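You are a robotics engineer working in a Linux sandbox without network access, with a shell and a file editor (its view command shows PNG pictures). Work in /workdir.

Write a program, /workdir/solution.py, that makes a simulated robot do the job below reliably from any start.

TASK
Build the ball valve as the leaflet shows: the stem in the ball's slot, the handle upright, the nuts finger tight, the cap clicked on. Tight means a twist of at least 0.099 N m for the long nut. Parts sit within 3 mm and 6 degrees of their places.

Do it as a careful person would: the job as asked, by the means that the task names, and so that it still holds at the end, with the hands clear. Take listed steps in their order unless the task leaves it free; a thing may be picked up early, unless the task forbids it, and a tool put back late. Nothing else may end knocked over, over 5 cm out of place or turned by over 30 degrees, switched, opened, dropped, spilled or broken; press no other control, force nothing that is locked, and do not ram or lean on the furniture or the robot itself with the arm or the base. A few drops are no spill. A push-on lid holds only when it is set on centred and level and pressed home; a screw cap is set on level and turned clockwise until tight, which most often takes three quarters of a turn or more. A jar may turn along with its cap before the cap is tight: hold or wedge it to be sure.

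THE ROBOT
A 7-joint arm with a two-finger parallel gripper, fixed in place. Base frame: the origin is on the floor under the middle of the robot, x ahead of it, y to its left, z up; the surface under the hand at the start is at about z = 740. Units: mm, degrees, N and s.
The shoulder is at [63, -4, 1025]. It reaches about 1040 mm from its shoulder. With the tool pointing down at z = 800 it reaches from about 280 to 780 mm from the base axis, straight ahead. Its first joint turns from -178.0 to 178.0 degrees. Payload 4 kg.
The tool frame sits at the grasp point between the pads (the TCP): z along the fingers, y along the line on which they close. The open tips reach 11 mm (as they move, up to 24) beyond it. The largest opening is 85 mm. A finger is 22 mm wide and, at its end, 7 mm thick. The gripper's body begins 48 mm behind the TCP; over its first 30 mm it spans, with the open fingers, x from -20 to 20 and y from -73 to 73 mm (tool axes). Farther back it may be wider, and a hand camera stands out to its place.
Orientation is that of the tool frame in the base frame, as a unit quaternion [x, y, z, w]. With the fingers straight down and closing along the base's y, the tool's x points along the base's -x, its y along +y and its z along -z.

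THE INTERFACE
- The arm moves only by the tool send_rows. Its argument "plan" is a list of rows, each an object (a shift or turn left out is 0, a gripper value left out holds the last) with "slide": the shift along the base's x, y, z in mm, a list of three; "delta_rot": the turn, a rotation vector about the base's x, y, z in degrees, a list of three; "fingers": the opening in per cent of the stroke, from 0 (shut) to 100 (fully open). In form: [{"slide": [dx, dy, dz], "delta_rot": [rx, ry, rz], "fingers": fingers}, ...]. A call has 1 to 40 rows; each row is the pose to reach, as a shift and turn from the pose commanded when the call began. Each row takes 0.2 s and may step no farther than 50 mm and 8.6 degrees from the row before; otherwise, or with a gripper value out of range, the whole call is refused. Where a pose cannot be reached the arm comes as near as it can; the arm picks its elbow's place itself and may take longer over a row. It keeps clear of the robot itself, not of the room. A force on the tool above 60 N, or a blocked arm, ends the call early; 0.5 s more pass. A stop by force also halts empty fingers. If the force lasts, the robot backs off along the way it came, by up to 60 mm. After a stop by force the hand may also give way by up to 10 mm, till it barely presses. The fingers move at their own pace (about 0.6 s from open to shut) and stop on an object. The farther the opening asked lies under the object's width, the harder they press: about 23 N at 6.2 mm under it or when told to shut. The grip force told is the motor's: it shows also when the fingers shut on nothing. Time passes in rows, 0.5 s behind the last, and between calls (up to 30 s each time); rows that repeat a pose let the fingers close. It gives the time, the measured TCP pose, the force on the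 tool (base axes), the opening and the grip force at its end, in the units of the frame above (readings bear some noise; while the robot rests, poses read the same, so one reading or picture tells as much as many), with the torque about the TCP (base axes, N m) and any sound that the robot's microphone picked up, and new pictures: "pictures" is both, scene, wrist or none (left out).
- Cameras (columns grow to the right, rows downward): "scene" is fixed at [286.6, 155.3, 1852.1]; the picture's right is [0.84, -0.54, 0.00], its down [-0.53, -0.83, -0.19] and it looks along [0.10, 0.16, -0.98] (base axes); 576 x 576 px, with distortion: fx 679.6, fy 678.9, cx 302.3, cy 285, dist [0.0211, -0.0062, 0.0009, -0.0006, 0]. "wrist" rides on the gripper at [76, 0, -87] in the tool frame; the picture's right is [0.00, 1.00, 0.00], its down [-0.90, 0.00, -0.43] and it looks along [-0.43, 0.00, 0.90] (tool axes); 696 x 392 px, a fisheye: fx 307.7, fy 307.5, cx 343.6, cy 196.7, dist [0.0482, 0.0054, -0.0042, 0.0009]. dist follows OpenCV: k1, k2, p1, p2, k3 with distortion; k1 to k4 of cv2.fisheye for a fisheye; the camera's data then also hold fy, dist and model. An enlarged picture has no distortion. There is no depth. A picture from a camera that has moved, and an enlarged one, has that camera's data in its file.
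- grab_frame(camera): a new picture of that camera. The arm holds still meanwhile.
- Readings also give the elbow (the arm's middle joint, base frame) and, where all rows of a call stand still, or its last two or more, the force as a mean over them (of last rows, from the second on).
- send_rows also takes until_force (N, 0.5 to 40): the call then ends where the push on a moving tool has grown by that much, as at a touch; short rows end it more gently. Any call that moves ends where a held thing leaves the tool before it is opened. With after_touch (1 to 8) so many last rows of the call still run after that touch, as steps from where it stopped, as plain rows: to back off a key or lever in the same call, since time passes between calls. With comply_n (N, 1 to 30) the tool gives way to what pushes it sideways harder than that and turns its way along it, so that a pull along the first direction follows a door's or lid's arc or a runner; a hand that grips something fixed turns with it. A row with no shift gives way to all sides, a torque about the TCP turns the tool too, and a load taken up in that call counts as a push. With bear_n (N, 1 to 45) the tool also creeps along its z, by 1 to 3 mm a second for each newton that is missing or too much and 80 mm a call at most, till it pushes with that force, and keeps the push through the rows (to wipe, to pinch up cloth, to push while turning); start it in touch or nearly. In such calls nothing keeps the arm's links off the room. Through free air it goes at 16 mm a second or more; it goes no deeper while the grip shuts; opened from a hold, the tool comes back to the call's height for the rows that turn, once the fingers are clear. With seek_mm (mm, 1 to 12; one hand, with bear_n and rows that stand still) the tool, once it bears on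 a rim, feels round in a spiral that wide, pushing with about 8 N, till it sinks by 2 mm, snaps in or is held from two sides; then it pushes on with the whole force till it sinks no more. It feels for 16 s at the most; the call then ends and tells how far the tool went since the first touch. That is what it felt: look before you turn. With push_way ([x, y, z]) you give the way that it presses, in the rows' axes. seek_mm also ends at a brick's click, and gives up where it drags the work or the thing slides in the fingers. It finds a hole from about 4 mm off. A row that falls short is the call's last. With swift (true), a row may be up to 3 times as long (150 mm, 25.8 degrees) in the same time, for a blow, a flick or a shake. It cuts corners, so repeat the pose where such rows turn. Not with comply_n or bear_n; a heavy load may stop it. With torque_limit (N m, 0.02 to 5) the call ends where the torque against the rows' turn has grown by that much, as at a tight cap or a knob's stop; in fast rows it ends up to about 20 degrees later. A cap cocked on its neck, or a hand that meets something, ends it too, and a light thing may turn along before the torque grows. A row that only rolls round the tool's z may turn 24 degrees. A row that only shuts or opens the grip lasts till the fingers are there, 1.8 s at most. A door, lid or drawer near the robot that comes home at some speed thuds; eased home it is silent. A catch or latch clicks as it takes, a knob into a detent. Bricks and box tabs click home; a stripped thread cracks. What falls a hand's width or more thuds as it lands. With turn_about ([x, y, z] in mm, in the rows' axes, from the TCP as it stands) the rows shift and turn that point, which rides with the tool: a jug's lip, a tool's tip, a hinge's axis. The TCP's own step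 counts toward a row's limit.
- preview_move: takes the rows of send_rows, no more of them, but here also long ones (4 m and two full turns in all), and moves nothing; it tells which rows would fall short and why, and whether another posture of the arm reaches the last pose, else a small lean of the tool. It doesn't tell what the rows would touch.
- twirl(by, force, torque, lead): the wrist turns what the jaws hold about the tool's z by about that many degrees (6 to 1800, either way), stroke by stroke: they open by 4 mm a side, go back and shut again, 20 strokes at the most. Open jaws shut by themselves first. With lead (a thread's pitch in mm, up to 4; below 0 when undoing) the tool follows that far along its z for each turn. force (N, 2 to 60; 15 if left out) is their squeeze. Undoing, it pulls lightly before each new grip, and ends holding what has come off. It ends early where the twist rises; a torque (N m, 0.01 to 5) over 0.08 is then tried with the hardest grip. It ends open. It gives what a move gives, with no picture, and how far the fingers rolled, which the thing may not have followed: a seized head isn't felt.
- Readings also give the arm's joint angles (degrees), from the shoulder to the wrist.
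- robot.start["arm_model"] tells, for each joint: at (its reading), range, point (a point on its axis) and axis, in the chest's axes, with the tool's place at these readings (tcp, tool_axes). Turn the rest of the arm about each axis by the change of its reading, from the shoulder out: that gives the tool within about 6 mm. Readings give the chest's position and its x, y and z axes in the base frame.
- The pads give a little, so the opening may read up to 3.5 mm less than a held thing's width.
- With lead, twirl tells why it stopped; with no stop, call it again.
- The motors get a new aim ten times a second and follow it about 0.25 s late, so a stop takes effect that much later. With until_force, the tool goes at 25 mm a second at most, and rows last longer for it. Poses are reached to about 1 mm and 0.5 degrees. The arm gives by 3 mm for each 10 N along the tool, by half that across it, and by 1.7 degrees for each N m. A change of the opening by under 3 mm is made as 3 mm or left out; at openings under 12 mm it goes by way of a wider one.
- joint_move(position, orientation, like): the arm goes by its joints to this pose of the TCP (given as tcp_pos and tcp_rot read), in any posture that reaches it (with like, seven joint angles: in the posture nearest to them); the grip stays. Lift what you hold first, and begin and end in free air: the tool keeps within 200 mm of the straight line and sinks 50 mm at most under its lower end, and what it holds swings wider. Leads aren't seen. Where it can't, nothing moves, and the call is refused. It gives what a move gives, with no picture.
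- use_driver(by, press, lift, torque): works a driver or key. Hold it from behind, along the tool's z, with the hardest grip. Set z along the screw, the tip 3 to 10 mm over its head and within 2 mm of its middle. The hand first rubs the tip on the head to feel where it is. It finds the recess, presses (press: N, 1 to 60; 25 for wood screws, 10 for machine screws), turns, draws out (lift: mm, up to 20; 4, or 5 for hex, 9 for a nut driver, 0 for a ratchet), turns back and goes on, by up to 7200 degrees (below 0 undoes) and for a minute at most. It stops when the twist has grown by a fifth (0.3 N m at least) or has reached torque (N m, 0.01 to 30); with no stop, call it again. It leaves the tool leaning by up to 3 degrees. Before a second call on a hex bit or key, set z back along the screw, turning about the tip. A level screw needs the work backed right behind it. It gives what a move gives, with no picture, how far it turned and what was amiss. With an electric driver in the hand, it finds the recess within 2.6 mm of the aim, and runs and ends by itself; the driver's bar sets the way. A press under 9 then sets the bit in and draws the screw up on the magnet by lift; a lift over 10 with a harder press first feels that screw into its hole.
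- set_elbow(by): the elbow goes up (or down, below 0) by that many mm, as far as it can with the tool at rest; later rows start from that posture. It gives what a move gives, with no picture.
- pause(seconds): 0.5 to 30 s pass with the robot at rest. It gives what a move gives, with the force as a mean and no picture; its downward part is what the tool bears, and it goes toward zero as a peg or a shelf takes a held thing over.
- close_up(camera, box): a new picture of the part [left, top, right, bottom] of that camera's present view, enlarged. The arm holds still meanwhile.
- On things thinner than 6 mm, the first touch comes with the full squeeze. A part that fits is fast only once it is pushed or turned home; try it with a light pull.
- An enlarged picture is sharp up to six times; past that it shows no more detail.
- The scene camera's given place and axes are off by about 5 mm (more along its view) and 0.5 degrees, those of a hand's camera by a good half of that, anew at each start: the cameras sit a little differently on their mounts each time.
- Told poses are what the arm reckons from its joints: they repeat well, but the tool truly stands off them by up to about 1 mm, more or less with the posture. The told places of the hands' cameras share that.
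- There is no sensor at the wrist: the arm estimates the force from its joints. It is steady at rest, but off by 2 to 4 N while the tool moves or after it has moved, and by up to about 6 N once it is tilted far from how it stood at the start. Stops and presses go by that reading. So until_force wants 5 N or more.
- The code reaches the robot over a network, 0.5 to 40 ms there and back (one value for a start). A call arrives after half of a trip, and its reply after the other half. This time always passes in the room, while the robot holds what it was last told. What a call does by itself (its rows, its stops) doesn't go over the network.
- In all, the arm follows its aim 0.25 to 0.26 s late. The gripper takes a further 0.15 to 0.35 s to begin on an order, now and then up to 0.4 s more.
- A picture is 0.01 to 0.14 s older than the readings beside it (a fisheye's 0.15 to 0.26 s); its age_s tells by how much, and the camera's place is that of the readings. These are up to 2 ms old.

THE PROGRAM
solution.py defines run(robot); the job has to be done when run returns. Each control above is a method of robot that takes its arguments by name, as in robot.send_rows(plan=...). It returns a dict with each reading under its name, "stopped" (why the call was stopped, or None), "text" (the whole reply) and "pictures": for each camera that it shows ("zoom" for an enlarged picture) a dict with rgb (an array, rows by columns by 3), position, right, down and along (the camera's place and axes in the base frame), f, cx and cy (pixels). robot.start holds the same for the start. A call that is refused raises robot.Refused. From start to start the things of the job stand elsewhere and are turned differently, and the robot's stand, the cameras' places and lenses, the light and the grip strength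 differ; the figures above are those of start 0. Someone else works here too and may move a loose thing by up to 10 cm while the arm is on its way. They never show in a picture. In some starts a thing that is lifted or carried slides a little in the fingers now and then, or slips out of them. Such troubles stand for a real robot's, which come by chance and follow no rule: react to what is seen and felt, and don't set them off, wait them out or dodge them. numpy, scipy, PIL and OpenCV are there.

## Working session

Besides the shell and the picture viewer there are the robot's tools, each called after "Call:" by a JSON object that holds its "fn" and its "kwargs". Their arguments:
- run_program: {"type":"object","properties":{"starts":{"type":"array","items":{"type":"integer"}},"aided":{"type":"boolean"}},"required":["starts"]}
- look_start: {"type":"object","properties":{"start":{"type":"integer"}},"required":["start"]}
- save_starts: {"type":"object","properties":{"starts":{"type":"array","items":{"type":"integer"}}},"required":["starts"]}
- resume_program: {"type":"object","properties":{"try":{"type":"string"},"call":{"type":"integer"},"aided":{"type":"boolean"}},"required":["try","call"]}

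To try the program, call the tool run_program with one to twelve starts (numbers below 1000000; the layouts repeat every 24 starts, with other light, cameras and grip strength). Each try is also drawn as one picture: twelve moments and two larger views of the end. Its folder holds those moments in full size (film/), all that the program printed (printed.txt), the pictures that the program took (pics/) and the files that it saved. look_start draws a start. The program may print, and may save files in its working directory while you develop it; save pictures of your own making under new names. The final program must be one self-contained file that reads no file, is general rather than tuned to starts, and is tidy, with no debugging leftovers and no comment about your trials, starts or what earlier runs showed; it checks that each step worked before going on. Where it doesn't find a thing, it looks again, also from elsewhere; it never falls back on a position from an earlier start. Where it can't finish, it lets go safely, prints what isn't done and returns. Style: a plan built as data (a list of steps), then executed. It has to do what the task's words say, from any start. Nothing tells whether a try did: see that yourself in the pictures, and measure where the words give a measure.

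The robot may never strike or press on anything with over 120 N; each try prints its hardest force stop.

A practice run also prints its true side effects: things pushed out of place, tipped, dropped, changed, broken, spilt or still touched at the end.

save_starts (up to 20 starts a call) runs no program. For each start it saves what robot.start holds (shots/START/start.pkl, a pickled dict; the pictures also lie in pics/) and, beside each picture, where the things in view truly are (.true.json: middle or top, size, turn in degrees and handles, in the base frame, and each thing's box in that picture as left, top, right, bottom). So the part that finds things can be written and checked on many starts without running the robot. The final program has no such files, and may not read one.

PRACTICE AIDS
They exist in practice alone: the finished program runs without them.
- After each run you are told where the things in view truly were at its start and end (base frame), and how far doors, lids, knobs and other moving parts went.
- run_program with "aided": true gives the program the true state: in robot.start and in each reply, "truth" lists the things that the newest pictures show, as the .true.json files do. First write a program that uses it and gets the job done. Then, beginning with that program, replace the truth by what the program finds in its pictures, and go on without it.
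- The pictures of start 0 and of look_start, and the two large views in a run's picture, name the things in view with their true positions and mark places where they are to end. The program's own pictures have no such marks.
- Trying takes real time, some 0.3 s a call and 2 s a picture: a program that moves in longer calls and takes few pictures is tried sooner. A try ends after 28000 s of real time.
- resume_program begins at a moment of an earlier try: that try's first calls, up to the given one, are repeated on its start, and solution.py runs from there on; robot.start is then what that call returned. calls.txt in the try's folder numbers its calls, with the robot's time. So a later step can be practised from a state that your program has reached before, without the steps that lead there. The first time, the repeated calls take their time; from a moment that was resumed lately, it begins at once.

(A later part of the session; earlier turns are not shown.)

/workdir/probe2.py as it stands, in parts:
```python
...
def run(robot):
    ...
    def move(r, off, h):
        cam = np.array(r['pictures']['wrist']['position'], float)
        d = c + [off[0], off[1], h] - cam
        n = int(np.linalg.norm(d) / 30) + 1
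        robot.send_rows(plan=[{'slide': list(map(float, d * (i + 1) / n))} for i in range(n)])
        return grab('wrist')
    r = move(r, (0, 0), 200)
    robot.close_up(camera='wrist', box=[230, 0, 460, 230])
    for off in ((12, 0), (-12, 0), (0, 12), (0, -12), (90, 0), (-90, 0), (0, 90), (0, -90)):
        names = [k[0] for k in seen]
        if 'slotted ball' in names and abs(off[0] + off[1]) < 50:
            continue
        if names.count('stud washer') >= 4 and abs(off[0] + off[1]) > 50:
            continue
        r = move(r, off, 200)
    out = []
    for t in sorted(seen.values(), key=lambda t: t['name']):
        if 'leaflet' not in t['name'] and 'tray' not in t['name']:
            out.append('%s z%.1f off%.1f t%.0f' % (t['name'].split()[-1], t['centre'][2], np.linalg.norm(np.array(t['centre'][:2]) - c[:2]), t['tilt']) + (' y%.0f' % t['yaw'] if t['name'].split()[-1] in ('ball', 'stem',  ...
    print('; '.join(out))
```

Call:
{"fn": "resume_program", "kwargs": {"try": "068_start136", "call": 958, "aided": true}}

```text
start 136: the program ran to its end; ended at 2337 s after 5 calls; force stops 0; side effects: none; picture: runs/074_start136/film.png
truly, at the start (base frame, mm): body seal middle [278.0, 599.0, 755.0], turned -42.0 degrees; body seal middle [220.0, 658.0, 755.0], turned -47.0 degrees; ball seat middle [512.0, 458.0, 746.0], turned 119.0 degrees; ball seat middle [148.0, 531.0, 745.0], turned -34.0 degrees; slotted ball middle [165.0, 353.0, 756.0], turned 61.0 degrees; centre body middle [267.0, 282.0, 763.0], turned -70.0 degrees; upper valve end middle [79.0, 597.0, 755.0], turned 142.0 degrees; stud washer middle [523.0, 368.0, 755.0], turned -45.0 degrees; stud washer middle [565.0, 261.0, 747.0], turned -33.0 degrees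; stud washer middle [589.0, 235.0, 747.0], turned -47.0 degrees; stud washer middle [629.0, 262.0, 755.0], turned -45.0 degrees; valve stem middle [401.0, 250.0, 752.0], turned -45.0 degrees; gland ring middle [441.0, 216.0, 757.0], turned -45.0 degrees; wing handle middle [478.0, 180.0, 781.0], turned -45.0 degrees; long nut middle [533.0, 300.0, 752.0], turned 134.0 degrees; long nut middle [398.0, 297.0, 750.0], turned 143.0 degrees
truly, at the end (base frame, mm): ball seat middle [365.0, 435.0, 786.0], turned 155.0 degrees; ball seat middle [365.0, 436.0, 820.0], turned -69.0 degrees; slotted ball middle [365.0, 435.0, 803.0], turned -45.0 degrees; centre body middle [361.0, 432.0, 804.0], turned -44.0 degrees; upper valve end middle [364.0, 435.0, 836.0], turned 135.0 degrees; stud washer middle [405.0, 435.0, 838.0], turned -74.0 degrees; stud washer middle [364.0, 476.0, 838.0], turned -165.0 degrees; stud washer middle [364.0, 394.0, 838.0], turned 9.0 degrees; stud washer middle [323.0, 435.0, 838.0], turned -55.0 degrees; gland ring middle [328.0, 398.0, 802.0], turned 136.0 degrees; wing handle middle [322.0, 391.0, 801.0], turned 136.0 degrees; long nut middle [405.0, 435.0, 851.0], turned -177.0 degrees; long nut middle [364.0, 476.0, 851.0], turned 119.0 degrees; long nut middle [323.0, 435.0, 851.0], turned 175.0 degrees; long nut middle [364.0, 394.0, 851.0], turned -174.0 degrees; stem cap middle [314.0, 383.0, 801.0], turned -43.0 degrees
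seat z786.0 off1.0 t0; seat z820.0 off1.4 t180; seal z779.0 off1.0 t0; seal z826.0 off0.0 t0; body z804.0 off4.2 t0; ring z802.0 off51.6 t88; nut z851.0 off41.0 t0; nut z851.0 off41.0 t180; nut z851.0 off41.0 t180; nut z851.0 off41.0 t0; ball z803.0 off1.0 t0 y-45; cap z801.0 off72.1 t93; washer z838.0 off41.0 t0; washer z838.0 off41.0 t0; washer z838.0 off41.0 t0; washer z838.0 off41.0 t0; end z836.0 off0.0 t0; stem z802.0 off44.6 t93 y-44; handle z801.0 off60.8 t88 y136
```

Call:
{"fn": "resume_program", "kwargs": {"try": "068_start137", "call": 1030, "aided": true}}

```text
start 137: the program ran to its end; ended at 2426 s after 5 calls; force stops 0; side effects: none; picture: runs/075_start137/film.png
truly, at the start (base frame, mm): body seal middle [721.0, 270.0, 755.0], turned -95.0 degrees; body seal middle [718.0, 355.0, 755.0], turned -83.0 degrees; ball seat middle [769.0, 501.0, 746.0], turned -148.0 degrees; ball seat middle [625.0, 327.0, 745.0], turned -95.0 degrees; slotted ball middle [559.0, 480.0, 756.0], turned -90.0 degrees; centre body middle [525.0, 276.0, 763.0], turned 105.0 degrees; upper valve end middle [534.0, 385.0, 755.0], turned -90.0 degrees; stud washer middle [696.0, -60.0, 747.0], turned -94.0 degrees; stud washer middle [731.0, -111.0, 755.0], turned -90.0 degrees; stud washer middle [730.0, -160.0, 755.0], turned -90.0 degrees; stud washer middle [732.0, -196.0, 747.0], turned -84.0 degrees; valve stem middle [550.0, -76.0, 752.0], turned -89.0 degrees; gland ring middle [565.0, -109.0, 757.0], turned -90.0 degrees; wing handle middle [565.0, -161.0, 781.0], turned -90.0 degrees; long nut middle [789.0, -4.0, 746.0], turned 60.0 degrees; long nut middle [515.0, 34.0, 746.0], turned -166.0 degrees
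truly, at the end (base frame, mm): ball seat middle [666.0, 100.0, 786.0], turned 91.0 degrees; ball seat middle [666.0, 99.0, 820.0], turned -103.0 degrees; slotted ball middle [666.0, 99.0, 803.0], turned -90.0 degrees; centre body middle [661.0, 99.0, 804.0], turned -89.0 degrees; upper valve end middle [666.0, 100.0, 836.0], turned -90.0 degrees; stud washer middle [636.0, 71.0, 838.0], turned -11.0 degrees; stud washer middle [694.0, 129.0, 838.0], turned -30.0 degrees; stud washer middle [694.0, 71.0, 838.0], turned 10.0 degrees; stud washer middle [636.0, 129.0, 838.0], turned 10.0 degrees; gland ring middle [614.0, 99.0, 802.0], turned 90.0 degrees; wing handle middle [605.0, 99.0, 801.0], turned 90.0 degrees; long nut middle [636.0, 129.0, 851.0], turned 130.0 degrees; long nut middle [694.0, 129.0, 851.0], turned 65.0 degrees; long nut middle [636.0, 71.0, 851.0], turned 137.0 degrees; long nut middle [694.0, 71.0, 851.0], turned 131.0 degrees; stem cap middle [593.0, 99.0, 801.0], turned -90.0 degrees
seat z786.0 off0.0 t0; seat z820.0 off1.0 t180; seal z779.0 off0.0 t0; seal z826.0 off1.4 t0; body z804.0 off5.1 t0; ring z802.0 off52.0 t88; nut z851.0 off41.7 t0; nut z851.0 off41.7 t180; nut z851.0 off40.3 t0; nut z851.0 off40.3 t0; ball z803.0 off1.0 t0 y-90; cap z801.0 off73.0 t93; washer z838.0 off41.7 t0; washer z838.0 off41.7 t0; washer z838.0 off40.3 t0; washer z838.0 off40.3 t0; end z836.0 off0.0 t0; stem z802.0 off46.0 t93 y-90; handle z801.0 off61.0 t87 y90
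```

```bash
cd /workdir; cp solution_068.py solution.py
```

```text
(no output)
```

```bash
cd /workdir; cat dev/src/*.py | diff -q - solution.py && echo "solution.py is the tested program"; diff -q solution.py runs/068_start143/solution.py && echo same as run 068; ls runs | tail -3
```

```text
solution.py is the tested program
same as run 068
073_start135
074_start136
075_start137
```

```bash
cd /workdir; grep -n -i -E "dbg|debug|truth|open\(|start [0-9]|trial|earlier run|imwrite|pickle|TODO|\.save" solution.py | head -20; echo ---; sed -n 1,30p solution.py; echo ...; grep -n "def check_ball" -A45 solution.py | head -80; echo ...; grep -n "^PLAN" -B22 -A100 solution.py | head -170
```

```text
---
"""Builds the ball valve as its leaflet shows.

The parts are found by fitting their shapes to the hand camera's pictures. The steps are listed in PLAN; each one
is checked, and is begun afresh after a setback."""
from collections import Counter, namedtuple
from functools import cached_property, lru_cache
from itertools import product
from typing import NamedTuple

import cv2
import numpy as np
from scipy.optimize import least_squares
from scipy.spatial import cKDTree
from scipy.spatial.transform import Rotation

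# ---------------------------------------------------------------- poses (4 x 4, mm, degrees)


def shift(x=0.0, y=0.0, z=0.0):
    T = np.eye(4)
    T[:3, 3] = x, y, z
    return T


def turn(x=0.0, y=0.0, z=0.0):
    """The pose that turns by this rotation vector."""
    T = np.eye(4)
    T[:3, :3] = cv2.Rodrigues(np.radians([float(x), y, z]))[0]
    return T

...
1733:    def check_ball(self, place, rework=None):
1734-        """See that the stem has not tipped or turned the loose ball. If it has, returns the steps that put this right."""
1735-        bench, goal = self.bench, self.bench.fixture @ place.goal
1736-        ball = next(thing for thing in bench.built if thing.kind.name == place.kind)
1737-        for slants in ((0, 30), (15, 40)):
1738-            views = [self.peek(ball.place, 35, slant, heading(goal[:3, 1]), ball) for slant in slants]
1739-            seen, _ = max((fit(BALL, goal @ turn(x=tip), views, (1, 2, 1, 6, 3, 4), (3, 1.6, 0.9, 0.5), bench.screens(ball), goal)
1740-                           for tip in range(-36, 37, 6)), key=lambda f: f[1])
1741-            if alike(seen, goal, 6, 6):
1742-                return None
1743-        if not rework:
1744-            raise Setback('the ball sits askew')
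1745-        print('The ball sits askew, and is put in anew.')
1746-        ball.pose = seen
1747-        return rework
1748-
1749-    def remove(self, place):
1750-        """Take the part that was built in last off again."""
1751-        bench, goal = self.bench, self.bench.fixture @ place.goal
1752-        if bench.built[-1].kind.name == place.kind:
1753-            bench.loose.append(bench.built.pop())
1754-            self.missing[place.kind] += 1
1755-        thing = next((thing for thing in bench.loose if thing.kind.name == place.kind and alike(thing.pose, goal, 8, 45)), None)
1756-        if thing:
1757-            self.take_off(place, thing)
1758-            if not self.held:
1759-                raise Setback(f'the {place.kind} cannot be taken off')
1760-
1761-    def click(self, cock):
1762-        """With the stem right in, the handle stops the cap just before it can catch. So the cap is cocked until it jams on
1763-        the pin, draws the stem out a little, and is pushed home under a load from the side, which keeps the stem out."""
1764-        arm, (side, way) = self.arm, self.bench.fixture[:3, :2].T
1765-        arm.push(way, 9)
1766-        home, pin = arm.aim, apply(arm.aim @ self.held.pose, [0, 0, -4])
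1767-
1768-        def cocked(share, out):
1769-            clear = 8.5 * np.sin(np.radians(abs(cock) * share))
1770-            return shift(*pin - way * (out + clear)) @ turn(z=cock * share) @ shift(*-pin) @ home
1771-
1772-        if 'snap' in arm.heard:
1773-            return
1774-        course = [(0.25, 0), (0.5, 0), (0.75, 0), (1, 0), (1, 0), (1, 1.7), (1, 3.3), (1, 3.3), (0.66, 3.3), (0.33, 3.3), (0, 3.5)]
1775-        arm.follow([cocked(*stage) for stage in course for _ in range(2)])
1776-        arm.bear(side, 24, 30)
1777-        if (arm.pose - home)[:3, 3] @ side > 12:
1778-            arm.move(way * -14, step=5)
...
1837-            level = min((tilt_for(up) for up in tops if abs(up[1]) < 0.2), key=abs, default=0)
1838-            grip, spots = self.grip._replace(carry=carry), self.bench.free_spots(self.arm.pose[:3, 3], self.arm.shoulder)
1839-            pose = next((Q for fall in (0, 2, 4, 7, 11, 16, 25) for tilt in (np.clip(level, -50, 50), 0)
1840-                         for Q in self.spare_poses(self.held, grip, tilt, ROOMS[1], spots, fall)), None)
1841-            if pose is None:
1842-                raise Setback(f'there is no place to put the {kind.name} down')
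1843-            self.put_down(pose)
1844-
1845-
1846-CORE = Place('ball', shift(z=62.8), (75, 14), 2, sure=0.25)
1847-INNER = [
1848-    ('ball, slot to the front', Job.build, CORE),
1849-    ('centre body', Job.build, Place('body', shift(z=62.8), (80, 40), 2.5, press=(52, 21.8), sure=0.35)),
1850-    ('stem', Job.build, Place('stem', shift(0, -45.2, 62.8) @ FRONTWARD, (36,), 2.2, BACKWARD, 'body', past=0.3, lean=56,
1851-                              press=(0, 28.1), force=0, sure=0.35)),
1852-]
1853-REWORK = [*[(f'{place.kind} off again', Job.remove, place) for *_, place in INNER[::-1]], *INNER, ('ball straight', Job.check_ball, CORE)]
1854-NUTS = [Place('nut', shift(x, y, 110.7), (17,), 13.5, lean=2, past=-6, fast=True) for x, y in STUDS]
1855-CROSSWISE = [NUTS[k] for k in (0, 3, 1, 2)]
1856-ON_STEM = dict(way=BACKWARD, onto='stem', lean=56, force=25)
1857-WING = Place('handle', shift(0, -60.4, 62.1) @ FRONTWARD, (22, 11), 2, press=(12, 4.1), sure=0.33, **ON_STEM)
1858-TIP = Place('cap', shift(0, -71.9, 61.8) @ FRONTWARD, (13,), 2.5, press=(0, 7.45), fast=True, sure=0.35, **ON_STEM)
1859:PLAN = [
1860-    ('find the fixture and the parts', Job.set_up),
1861-    ('lower seal', Job.build, Place('seal', shift(z=39.2), (85, 14), 10.5, lean=2, press=(52, 1.35), tight=True)),
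1862-    ('lower seat, cup up', Job.build, Place('seat', shift(z=45.3), (80, 10), 2.5, press=(30, 5.45), sure=0.52)),
1863-    *INNER,
1864-    ('ball straight', Job.check_ball, CORE, REWORK),
1865-    ('upper seat, cup down', Job.build, Place('seat', shift(z=80) @ UPTURNED, (50, 15), 6, sink=-1, press=(26, 5.45), sure=0.45)),
1866-    ('upper seal', Job.build, Place('seal', shift(z=86), (40, 8), 5.5, lean=2, rim=59.6)),
1867-    ('upper end', Job.build, Place('end', shift(z=96.3), (45, 28), 5.5, press=(52, 0.4), tight=True, sure=0.33)),
1868-    *[(f'washer {k + 1}', Job.build, Place('washer', shift(x, y, 97.7), (22,), 8, press=(10, 1), sure=0.52))
1869-      for k, (x, y) in enumerate(STUDS)],
1870-    *[(f'nut {k + 1}', Job.build, nut) for k, nut in enumerate(CROSSWISE)],
1871-    *[(f'nut {k + 1} to {torque} N m', Job.tighten, nut, torque) for torque in (0.12, 0.16) for k, nut in enumerate(CROSSWISE)],
1872-    ('gland ring', Job.build, Place('ring', shift(0, -51.1, 62.4) @ FRONTWARD, (33, 21), 2, press=(14, 5.07), **ON_STEM)),
1873-    ('handle', Job.build, WING),
1874-    ('cap, clicked on', Job.click_on, TIP),
1875-    ('handle upright', Job.straighten, WING, TIP),
1876-    ('take the hand away', Job.withdraw),
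1877-]
1878-ATTEMPTS = 24
1879-
1880-
1881-def attempt(job, title, action, *details):
1882-    """Do one step, starting afresh after each setback. Returns the further steps that it calls for, or None if it is not done."""
1883-    for _ in range(ATTEMPTS):
1884-        try:
1885-            job.recover()
1886-            return action(job, *details) or []
1887-        except (Setback, job.robot.Refused, ArithmeticError, ValueError, cv2.error) as setback:
1888-            print(f'{title}: {setback}')
1889-    return None
1890-
1891-
1892-def execute(job, plan):
1893-    while plan:
1894-        further = attempt(job, *plan[0])
1895-        if further is None:
1896-            if job.bench:
1897-                attempt(job, *plan[-1])
1898-            print('Not done:', '; '.join(title for title, *_ in plan))
1899-            return
1900-        plan = further + plan[1:]
1901-    print('The valve is built.')
1902-
1903-
1904-def run(robot):
1905-    job = Job(robot)
1906-    job.missing = Counter(details[0].kind for _, action, *details in PLAN if action in (Job.build, Job.click_on))
1907-    execute(job, PLAN)
```

```bash
cd /workdir; for s in 138 140 141 142 143; do echo $s $(ls runs/068_start$s/pics/*.png | wc -l) $(ls runs/068_start$s/pics/*.png | xargs -n1 basename | sort -n | tail -8); done; python3 - <<'EOF'
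from PIL import Image
ims=[Image.open(f'runs/068_start{s}/film.png').convert('RGB').crop((780,700,1140,930)).resize((640,409),Image.LANCZOS) for s in (138,140,141,142,143,137)]
W=Image.new('RGB',(1280,409*3))
for i,im in enumerate(ims): W.paste(im,((i%2)*640,(i//2)*409))
W.save('/tmp/ends.png')
EOF
```

```text
138 197 1191_zoom.png 1199_zoom.png 1203_zoom.png 1206_zoom.png 1209_zoom.png 1220_zoom.png 1247_zoom.png 1265_zoom.png
140 215 1256_zoom.png 1263_zoom.png 1266_zoom.png 1269_zoom.png 1272_zoom.png 1283_zoom.png 1310_zoom.png 1328_zoom.png
141 164 982_zoom.png 990_zoom.png 993_zoom.png 996_zoom.png 999_zoom.png 1014_zoom.png 1041_zoom.png 1059_zoom.png
142 167 1035_zoom.png 1043_zoom.png 1046_zoom.png 1049_zoom.png 1052_zoom.png 1063_zoom.png 1090_zoom.png 1105_zoom.png
143 194 1120_zoom.png 1123_zoom.png 1139_zoom.png 1142_zoom.png 1147_zoom.png 1158_zoom.png 1183_zoom.png 1201_zoom.png
```

View /tmp/ends.png

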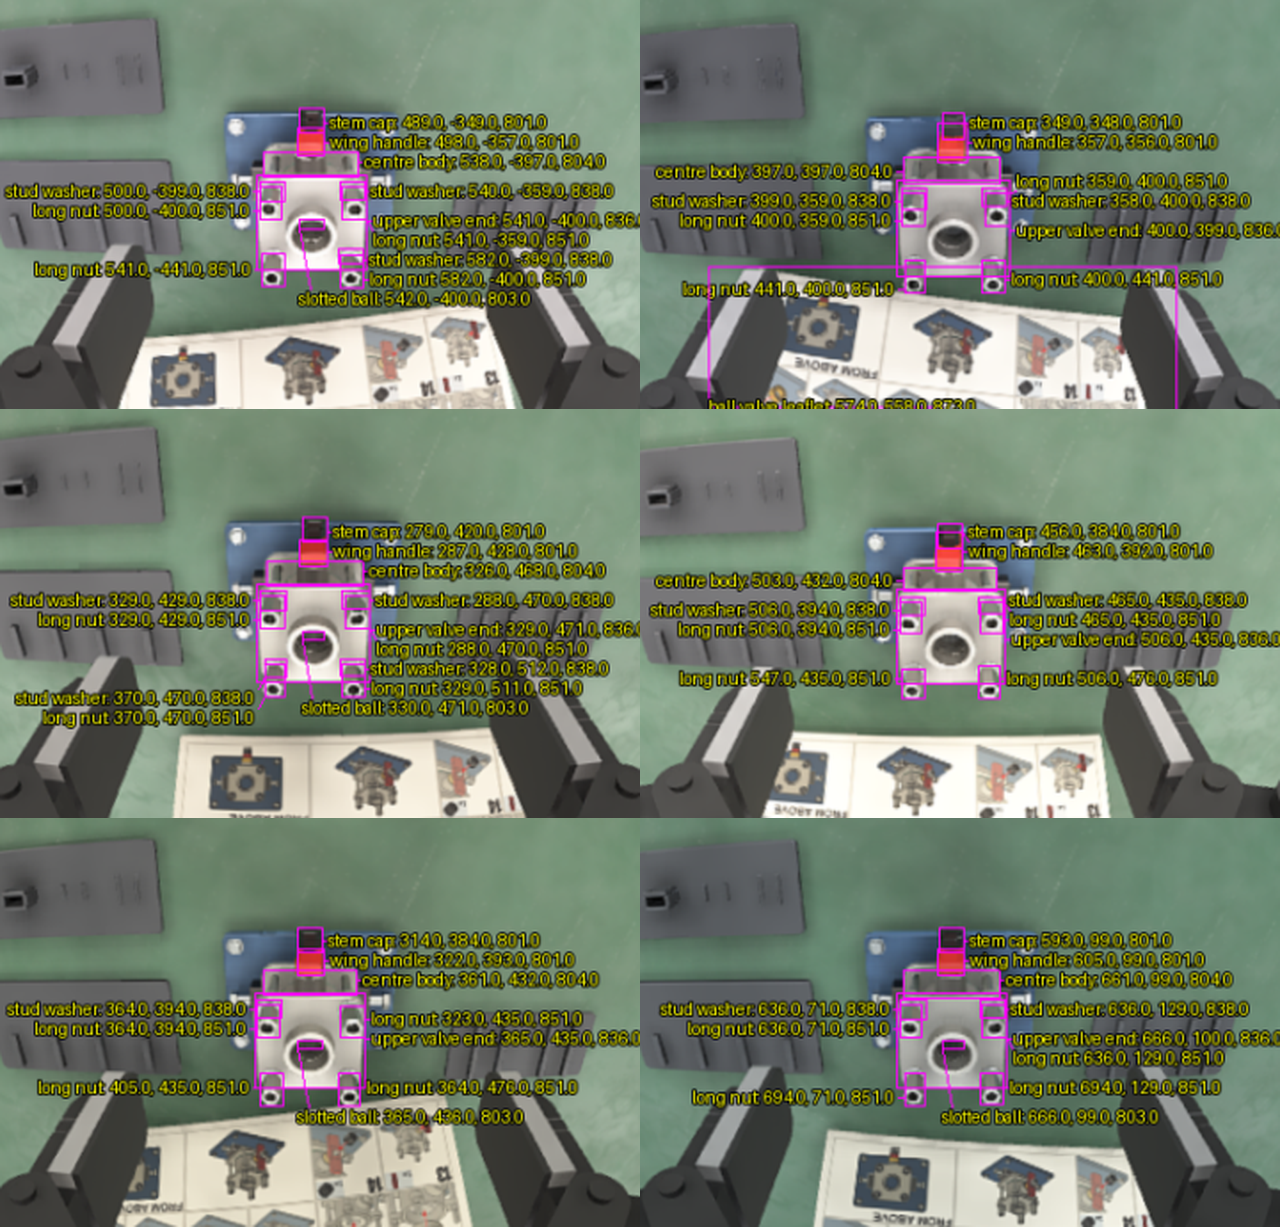

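```bash
cd /workdir; cp probe2.py solution.py
```

```text
(no output)
```

Call:
{"fn": "resume_program", "kwargs": {"try": "068_start140", "call": 1262, "aided": true}}

```text
start 140: the program ran to its end; ended at 2865 s after 5 calls; force stops 0; side effects: none; picture: runs/076_start140/film.png
truly, at the start (base frame, mm): body seal middle [317.0, 566.0, 755.0], turned -45.0 degrees; body seal middle [261.0, 632.0, 755.0], turned -43.0 degrees; ball seat middle [185.0, 395.0, 746.0], turned -73.0 degrees; ball seat middle [229.0, 485.0, 745.0], turned -33.0 degrees; slotted ball middle [260.0, 746.0, 756.0], turned -148.0 degrees; centre body middle [67.0, 515.0, 763.0], turned 136.0 degrees; upper valve end middle [282.0, 317.0, 755.0], turned 104.0 degrees; stud washer middle [554.0, 289.0, 747.0], turned -54.0 degrees; stud washer middle [584.0, 311.0, 747.0], turned -46.0 degrees; stud washer middle [570.0, 253.0, 747.0], turned -48.0 degrees; stud washer middle [643.0, 220.0, 751.0], turned -42.0 degrees; valve stem middle [436.0, 214.0, 752.0], turned -45.0 degrees; gland ring middle [477.0, 181.0, 757.0], turned -45.0 degrees; wing handle middle [513.0, 144.0, 781.0], turned -45.0 degrees; long nut middle [350.0, 267.0, 746.0], turned 108.0 degrees; long nut middle [771.0, 221.0, 746.0], turned -8.0 degrees
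truly, at the end (base frame, mm): ball seat middle [400.0, 400.0, 786.0], turned -78.0 degrees; ball seat middle [400.0, 400.0, 820.0], turned -38.0 degrees; slotted ball middle [400.0, 400.0, 803.0], turned -45.0 degrees; centre body middle [397.0, 397.0, 804.0], turned -44.0 degrees; upper valve end middle [400.0, 399.0, 836.0], turned 136.0 degrees; stud washer middle [399.0, 441.0, 838.0], turned -165.0 degrees; stud washer middle [399.0, 359.0, 838.0], turned 80.0 degrees; stud washer middle [358.0, 400.0, 838.0], turned -90.0 degrees; stud washer middle [441.0, 400.0, 838.0], turned 45.0 degrees; gland ring middle [364.0, 363.0, 802.0], turned 137.0 degrees; wing handle middle [357.0, 356.0, 801.0], turned -44.0 degrees; long nut middle [400.0, 441.0, 851.0], turned 174.0 degrees; long nut middle [359.0, 400.0, 851.0], turned -178.0 degrees; long nut middle [441.0, 400.0, 851.0], turned -63.0 degrees; long nut middle [400.0, 359.0, 851.0], turned -175.0 degrees; stem cap middle [349.0, 348.0, 801.0], turned -43.0 degrees
seat z786.0 off1.0 t0; seat z820.0 off1.0 t180; seal z779.0 off1.0 t0; seal z826.0 off1.0 t0; body z804.0 off3.6 t0; ring z802.0 off50.9 t87; nut z851.0 off42.0 t180; nut z851.0 off41.0 t0; nut z851.0 off41.0 t180; nut z851.0 off40.0 t180; ball z803.0 off1.0 t0 y-45; cap z801.0 off72.1 t93; washer z838.0 off42.0 t0; washer z838.0 off40.0 t0; washer z838.0 off42.0 t0; washer z838.0 off41.0 t0; end z836.0 off0.0 t0; stem z802.0 off43.8 t93 y-44; handle z801.0 off60.8 t93 y-44
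```

Call:
{"fn": "resume_program", "kwargs": {"try": "068_start143", "call": 1139, "aided": true}}

```text
start 143: the program ran to its end; ended at 2624 s after 5 calls; force stops 0; side effects: none; picture: runs/077_start143/film.png
truly, at the start (base frame, mm): body seal middle [282.0, 602.0, 755.0], turned -45.0 degrees; body seal middle [227.0, 657.0, 755.0], turned -45.0 degrees; ball seat middle [433.0, 317.0, 746.0], turned 43.0 degrees; ball seat middle [195.0, 528.0, 745.0], turned -21.0 degrees; slotted ball middle [298.0, 746.0, 756.0], turned 108.0 degrees; centre body middle [332.0, 272.0, 763.0], turned -49.0 degrees; upper valve end middle [79.0, 663.0, 755.0], turned 166.0 degrees; stud washer middle [523.0, 368.0, 755.0], turned -45.0 degrees; stud washer middle [544.0, 301.0, 747.0], turned -46.0 degrees; stud washer middle [572.0, 268.0, 747.0], turned -37.0 degrees; stud washer middle [629.0, 262.0, 755.0], turned -45.0 degrees; valve stem middle [401.0, 250.0, 752.0], turned -45.0 degrees; gland ring middle [441.0, 216.0, 757.0], turned -45.0 degrees; wing handle middle [478.0, 180.0, 781.0], turned -45.0 degrees; long nut middle [605.0, 180.0, 750.0], turned -63.0 degrees; long nut middle [610.0, 128.0, 746.0], turned -152.0 degrees
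truly, at the end (base frame, mm): body seal middle [365.0, 435.0, 779.0], turned -20.0 degrees; ball seat middle [364.0, 435.0, 786.0], turned 77.0 degrees; ball seat middle [365.0, 435.0, 820.0], turned -20.0 degrees; slotted ball middle [365.0, 436.0, 803.0], turned -45.0 degrees; centre body middle [361.0, 432.0, 804.0], turned -45.0 degrees; upper valve end middle [365.0, 435.0, 836.0], turned -135.0 degrees; stud washer middle [364.0, 476.0, 838.0], turned 35.0 degrees; stud washer middle [364.0, 394.0, 838.0], turned 10.0 degrees; stud washer middle [323.0, 435.0, 838.0], turned 14.0 degrees; stud washer middle [405.0, 435.0, 838.0], turned -75.0 degrees; gland ring middle [329.0, 399.0, 802.0], turned 135.0 degrees; wing handle middle [322.0, 393.0, 801.0], turned 135.0 degrees; long nut middle [323.0, 435.0, 851.0], turned -67.0 degrees; long nut middle [405.0, 435.0, 851.0], turned -9.0 degrees; long nut middle [364.0, 476.0, 851.0], turned 169.0 degrees; long nut middle [364.0, 394.0, 851.0], turned 179.0 degrees
seat z786.0 off1.0 t0; seat z820.0 off0.0 t180; seal z779.0 off0.0 t0; seal z826.0 off0.0 t0; body z804.0 off5.0 t0; ring z802.0 off50.9 t88; nut z851.0 off42.0 t0; nut z851.0 off40.0 t180; nut z851.0 off41.0 t0; nut z851.0 off41.0 t0; ball z803.0 off1.0 t0 y-45; cap z801.0 off72.1 t93; washer z838.0 off41.0 t0; washer z838.0 off41.0 t0; washer z838.0 off42.0 t0; washer z838.0 off40.0 t0; end z836.0 off0.0 t0; stem z802.0 off44.6 t93 y-45; handle z801.0 off60.1 t88 y135
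```

```bash
cd /workdir; cp solution_068.py solution.py; diff -q solution.py runs/068_start143/solution.py && echo restored
```

```text
restored
```

```bash
cd /workdir; cp probe2.py solution.py
```

```text
(no output)
```

Call:
{"fn": "resume_program", "kwargs": {"try": "068_start138", "call": 1201, "aided": true}}

```text
start 138: the program ran to its end; ended at 2797 s after 5 calls; force stops 0; side effects: none; picture: runs/078_start138/film.png
truly, at the start (base frame, mm): body seal middle [708.0, -317.0, 755.0], turned -135.0 degrees; body seal middle [762.0, -254.0, 755.0], turned -136.0 degrees; ball seat middle [649.0, -362.0, 746.0], turned -67.0 degrees; ball seat middle [681.0, -208.0, 745.0], turned -117.0 degrees; slotted ball middle [582.0, -232.0, 756.0], turned 33.0 degrees; centre body middle [428.0, -313.0, 763.0], turned -121.0 degrees; upper valve end middle [803.0, -95.0, 755.0], turned -173.0 degrees; stud washer middle [400.0, -565.0, 747.0], turned -124.0 degrees; stud washer middle [438.0, -594.0, 755.0], turned -135.0 degrees; stud washer middle [350.0, -625.0, 747.0], turned -139.0 degrees; stud washer middle [410.0, -610.0, 747.0], turned -124.0 degrees; valve stem middle [357.0, -439.0, 752.0], turned -135.0 degrees; gland ring middle [322.0, -477.0, 757.0], turned -135.0 degrees; wing handle middle [286.0, -513.0, 781.0], turned -135.0 degrees; long nut middle [300.0, -710.0, 746.0], turned 116.0 degrees; long nut middle [147.0, -590.0, 746.0], turned -49.0 degrees
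truly, at the end (base frame, mm): ball seat middle [542.0, -400.0, 786.0], turned -64.0 degrees; ball seat middle [541.0, -400.0, 820.0], turned -113.0 degrees; slotted ball middle [542.0, -400.0, 803.0], turned -133.0 degrees; centre body middle [538.0, -397.0, 804.0], turned -134.0 degrees; upper valve end middle [541.0, -400.0, 836.0], turned 46.0 degrees; stud washer middle [540.0, -359.0, 838.0], turned 161.0 degrees; stud washer middle [582.0, -399.0, 838.0], turned 106.0 degrees; stud washer middle [500.0, -399.0, 838.0], turned 15.0 degrees; stud washer middle [541.0, -440.0, 838.0], turned 101.0 degrees; gland ring middle [504.0, -364.0, 802.0], turned 46.0 degrees; wing handle middle [498.0, -357.0, 801.0], turned 46.0 degrees; long nut middle [541.0, -441.0, 851.0], turned 89.0 degrees; long nut middle [582.0, -400.0, 851.0], turned -32.0 degrees; long nut middle [541.0, -359.0, 851.0], turned 92.0 degrees; long nut middle [500.0, -400.0, 851.0], turned -87.0 degrees; stem cap middle [489.0, -349.0, 801.0], turned -135.0 degrees
seat z786.0 off1.0 t0; seat z820.0 off0.0 t180; seal z779.0 off0.0 t0; body z804.0 off4.2 t0; ring z802.0 off51.6 t87; nut z851.0 off41.0 t0; nut z851.0 off41.0 t180; nut z851.0 off41.0 t180; nut z851.0 off41.0 t180; ball z803.0 off1.0 t0 y-133; cap z801.0 off72.8 t93; washer z838.0 off41.0 t0; washer z838.0 off41.0 t0; washer z838.0 off41.0 t0; washer z838.0 off40.0 t0; end z836.0 off0.0 t0; stem z802.0 off44.6 t93 y-134; handle z801.0 off60.8 t87 y46
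```

```bash
cd /workdir; cp solution_068.py solution.py; diff -q solution.py runs/068_start143/solution.py && echo restored
```

```text
restored
```

```bash
cd /workdir; python3 - <<'EOF'
import glob, os
from PIL import Image, ImageDraw
fs=sorted(glob.glob('runs/068_start138/pics/*_zoom.png'),key=lambda f:int(os.path.basename(f).split('_')[0]))
fs=[f for f in fs if 230<=int(os.path.basename(f).split('_')[0])<=480][:48]
W=Image.new('RGB',(8*170,6*170))
for i,f in enumerate(fs):
    im=Image.open(f).convert('RGB'); im.thumbnail((170,170)); ImageDraw.Draw(im).text((2,2),os.path.basename(f)[:4],fill=(255,255,0))
    W.paste(im,((i%8)*170,(i//8)*170))
W.save('/tmp/s138.png'); print(len(fs))
EOF
```

```text
43
```

View /tmp/s138.png

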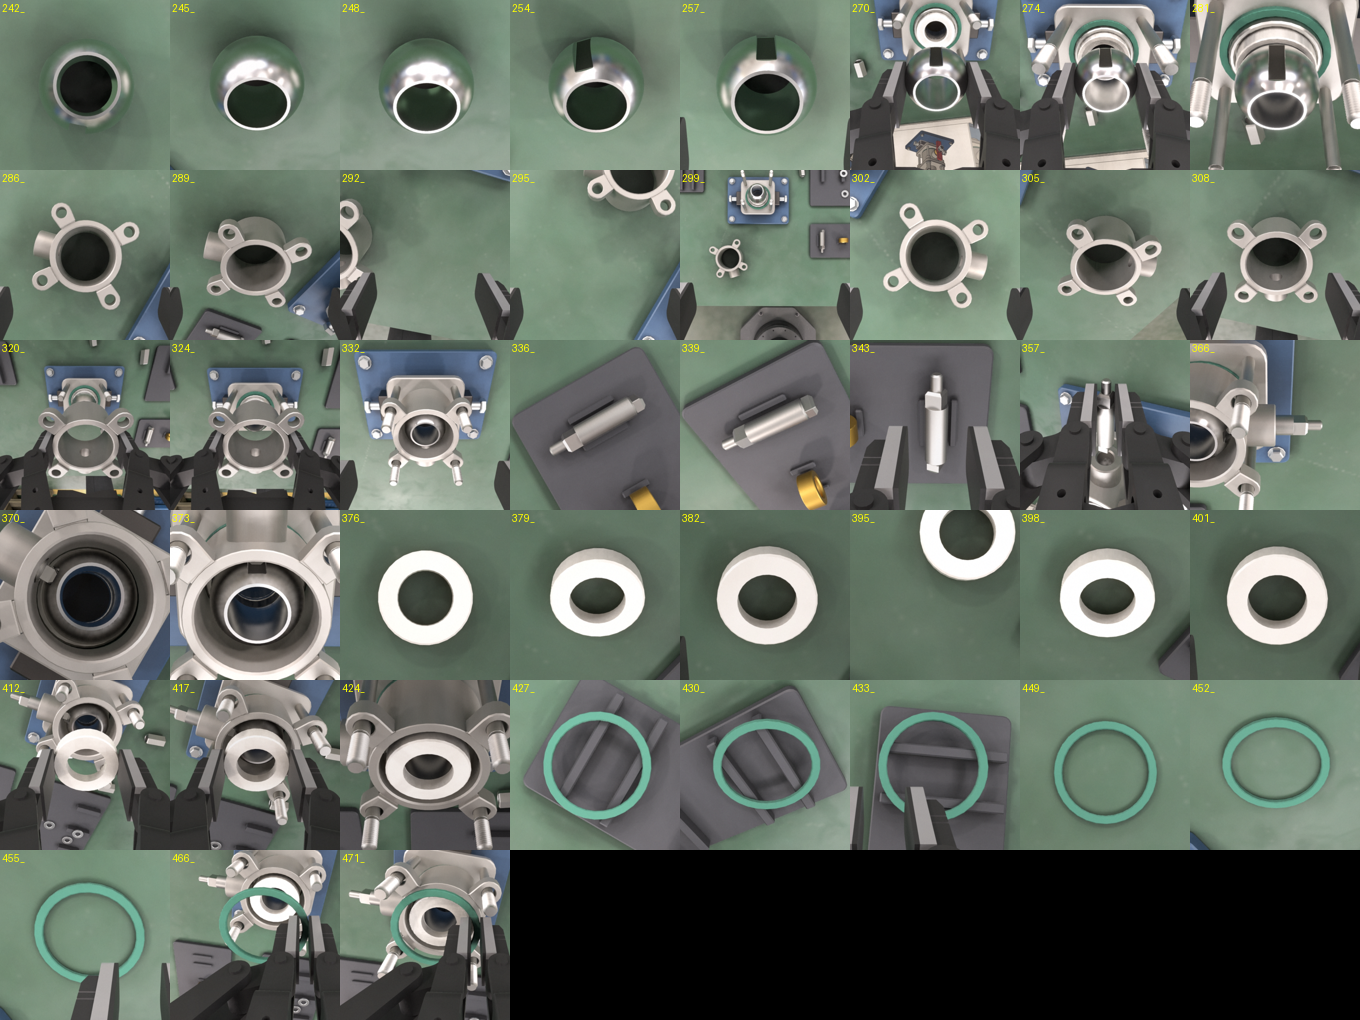

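```bash
cd /workdir; python3 - <<'EOF'
s=open('probe2.py').read()
s=s.replace("(0, 90), (0, -90)):","(0, 90), (0, -90), (70, 70), (-70, -70), (70, -70), (-70, 70), (140, 0), (-140, 0), (0, 140), (0, -140)):")
s=s.replace("names.count('stud washer') >= 4 and abs(off[0] + off[1]) > 50","names.count('stud washer') >= 4 and names.count('body seal') >= 2 and max(map(abs, off)) > 50")
s=s.replace("'slotted ball' in names and abs(off[0] + off[1]) < 50","'slotted ball' in names and max(map(abs, off)) < 50")
open('probe3.py','w').write(s)
EOF
cp probe3.py solution.py
```

```text
(no output)
```

Call:
{"fn": "resume_program", "kwargs": {"try": "068_start138", "call": 1201, "aided": true}}

```text
start 138: the program ran to its end; ended at 2823 s after 29 calls; force stops 0; side effects: none; picture: runs/079_start138/film.png
truly, at the start (base frame, mm): body seal middle [708.0, -317.0, 755.0], turned -135.0 degrees; body seal middle [762.0, -254.0, 755.0], turned -136.0 degrees; ball seat middle [649.0, -362.0, 746.0], turned -67.0 degrees; ball seat middle [681.0, -208.0, 745.0], turned -117.0 degrees; slotted ball middle [582.0, -232.0, 756.0], turned 33.0 degrees; centre body middle [428.0, -313.0, 763.0], turned -121.0 degrees; upper valve end middle [803.0, -95.0, 755.0], turned -173.0 degrees; stud washer middle [400.0, -565.0, 747.0], turned -124.0 degrees; stud washer middle [438.0, -594.0, 755.0], turned -135.0 degrees; stud washer middle [350.0, -625.0, 747.0], turned -139.0 degrees; stud washer middle [410.0, -610.0, 747.0], turned -124.0 degrees; valve stem middle [357.0, -439.0, 752.0], turned -135.0 degrees; gland ring middle [322.0, -477.0, 757.0], turned -135.0 degrees; wing handle middle [286.0, -513.0, 781.0], turned -135.0 degrees; long nut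 middle [300.0, -710.0, 746.0], turned 116.0 degrees; long nut middle [147.0, -590.0, 746.0], turned -49.0 degrees
truly, at the end (base frame, mm): ball seat middle [542.0, -400.0, 786.0], turned -64.0 degrees; ball seat middle [541.0, -400.0, 820.0], turned -113.0 degrees; slotted ball middle [542.0, -400.0, 803.0], turned -133.0 degrees; centre body middle [538.0, -397.0, 804.0], turned -134.0 degrees; upper valve end middle [541.0, -400.0, 836.0], turned 46.0 degrees; stud washer middle [540.0, -359.0, 838.0], turned 161.0 degrees; stud washer middle [582.0, -399.0, 838.0], turned 106.0 degrees; stud washer middle [500.0, -399.0, 838.0], turned 15.0 degrees; stud washer middle [541.0, -440.0, 838.0], turned 101.0 degrees; gland ring middle [504.0, -364.0, 802.0], turned 46.0 degrees; wing handle middle [498.0, -357.0, 801.0], turned 46.0 degrees; long nut middle [541.0, -441.0, 851.0], turned 89.0 degrees; long nut middle [582.0, -400.0, 851.0], turned -32.0 degrees; long nut middle [541.0, -359.0, 851.0], turned 92.0 degrees; long nut middle [500.0, -400.0, 851.0], turned -87.0 degrees; stem cap middle [489.0, -349.0, 801.0], turned -135.0 degrees
seat z820.0 off0.0 t180; seat z786.0 off1.0 t0; body z804.0 off4.2 t0; ring z802.0 off51.6 t87; nut z851.0 off41.0 t0; nut z851.0 off41.0 t180; nut z851.0 off41.0 t180; nut z851.0 off41.0 t180; ball z803.0 off1.0 t0 y-133; cap z801.0 off72.8 t93; washer z838.0 off41.0 t0; washer z838.0 off41.0 t0; washer z838.0 off41.0 t0; washer z838.0 off40.0 t0; end z836.0 off0.0 t0; handle z801.0 off60.8 t87 y46
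```

```bash
cd /workdir; cp solution_068.py solution.py; diff -q solution.py runs/068_start143/solution.py && echo restored
```

```text
restored
```

```bash
cd /workdir; python3 - <<'EOF'
import glob, os
from PIL import Image, ImageDraw
fs=sorted(glob.glob('runs/068_start138/pics/*_zoom.png'),key=lambda f:int(os.path.basename(f).split('_')[0]))
fs=[f for f in fs if 472<=int(os.path.basename(f).split('_')[0])][:8]
W=Image.new('RGB',(4*330,2*330))
for i,f in enumerate(fs):
    im=Image.open(f).convert('RGB'); im.thumbnail((330,330)); ImageDraw.Draw(im).text((2,2),os.path.basename(f)[:4],fill=(255,255,0))
    W.paste(im,((i%4)*330,(i//4)*330))
W.save('/tmp/s138b.png')
EOF
```

```text
(no output)
```

View /tmp/s138b.png

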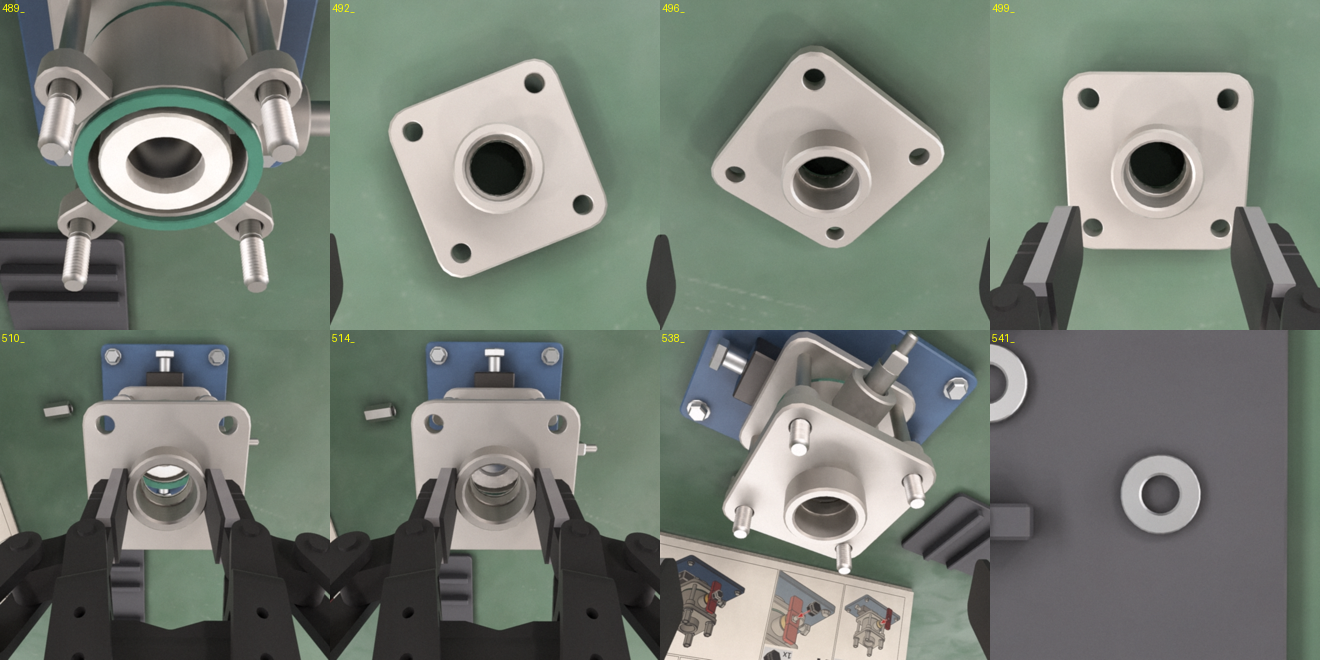

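```bash
cd /workdir; cp probe2.py solution.py
```

```text
(no output)
```

Call:
{"fn": "resume_program", "kwargs": {"try": "068_start142", "call": 1042, "aided": true}}

```text
start 142: the program ran to its end; ended at 2480 s after 5 calls; force stops 0; side effects: none; picture: runs/080_start142/film.png
truly, at the start (base frame, mm): body seal middle [434.0, 606.0, 755.0], turned -45.0 degrees; body seal middle [364.0, 660.0, 755.0], turned -49.0 degrees; ball seat middle [613.0, 481.0, 746.0], turned 20.0 degrees; ball seat middle [318.0, 518.0, 745.0], turned -60.0 degrees; slotted ball middle [378.0, 475.0, 756.0], turned 115.0 degrees; centre body middle [276.0, 734.0, 763.0], turned -116.0 degrees; upper valve end middle [176.0, 558.0, 755.0], turned -50.0 degrees; stud washer middle [660.0, 349.0, 752.0], turned -49.0 degrees; stud washer middle [692.0, 293.0, 747.0], turned -32.0 degrees; stud washer middle [726.0, 246.0, 747.0], turned -45.0 degrees; stud washer middle [770.0, 262.0, 755.0], turned -54.0 degrees; valve stem middle [542.0, 250.0, 752.0], turned -45.0 degrees; gland ring middle [583.0, 216.0, 757.0], turned -45.0 degrees; wing handle middle [619.0, 180.0, 781.0], turned -45.0 degrees; long nut middle [467.0, 535.0, 746.0], turned 32.0 degrees; long nut middle [485.0, 288.0, 746.0], turned -175.0 degrees
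truly, at the end (base frame, mm): ball seat middle [506.0, 435.0, 786.0], turned 55.0 degrees; ball seat middle [506.0, 435.0, 820.0], turned -54.0 degrees; slotted ball middle [506.0, 435.0, 803.0], turned -44.0 degrees; centre body middle [503.0, 432.0, 804.0], turned -45.0 degrees; upper valve end middle [506.0, 435.0, 836.0], turned -45.0 degrees; stud washer middle [506.0, 394.0, 838.0], turned 16.0 degrees; stud washer middle [506.0, 476.0, 838.0], turned 36.0 degrees; stud washer middle [547.0, 435.0, 838.0], turned 58.0 degrees; stud washer middle [465.0, 435.0, 838.0], turned 57.0 degrees; gland ring middle [470.0, 398.0, 802.0], turned 136.0 degrees; wing handle middle [463.0, 392.0, 801.0], turned 136.0 degrees; long nut middle [465.0, 435.0, 851.0], turned 176.0 degrees; long nut middle [506.0, 476.0, 851.0], turned 171.0 degrees; long nut middle [506.0, 394.0, 851.0], turned 179.0 degrees; long nut middle [547.0, 435.0, 851.0], turned 170.0 degrees; stem cap middle [456.0, 384.0, 801.0], turned -45.0 degrees
seat z786.0 off0.0 t0; seat z820.0 off0.0 t180; seal z779.0 off0.0 t0; seal z826.0 off0.0 t0; body z804.0 off4.2 t0; ring z802.0 off51.6 t88; nut z851.0 off41.0 t180; nut z851.0 off41.0 t180; nut z851.0 off41.0 t0; nut z851.0 off41.0 t180; ball z803.0 off0.0 t0 y-44; cap z801.0 off71.4 t93; washer z838.0 off41.0 t0; washer z838.0 off41.0 t0; washer z838.0 off41.0 t180; washer z838.0 off41.0 t0; end z836.0 off0.0 t0; stem z802.0 off44.6 t93 y-44; handle z801.0 off60.8 t87 y136
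```

```bash
cd /workdir; cp solution_068.py solution.py; diff -q solution.py runs/068_start143/solution.py && echo restored; python3 -c "import solution; print(solution.run)"
```

```text
restored
<function run at 0x7f3c2983c180>
```

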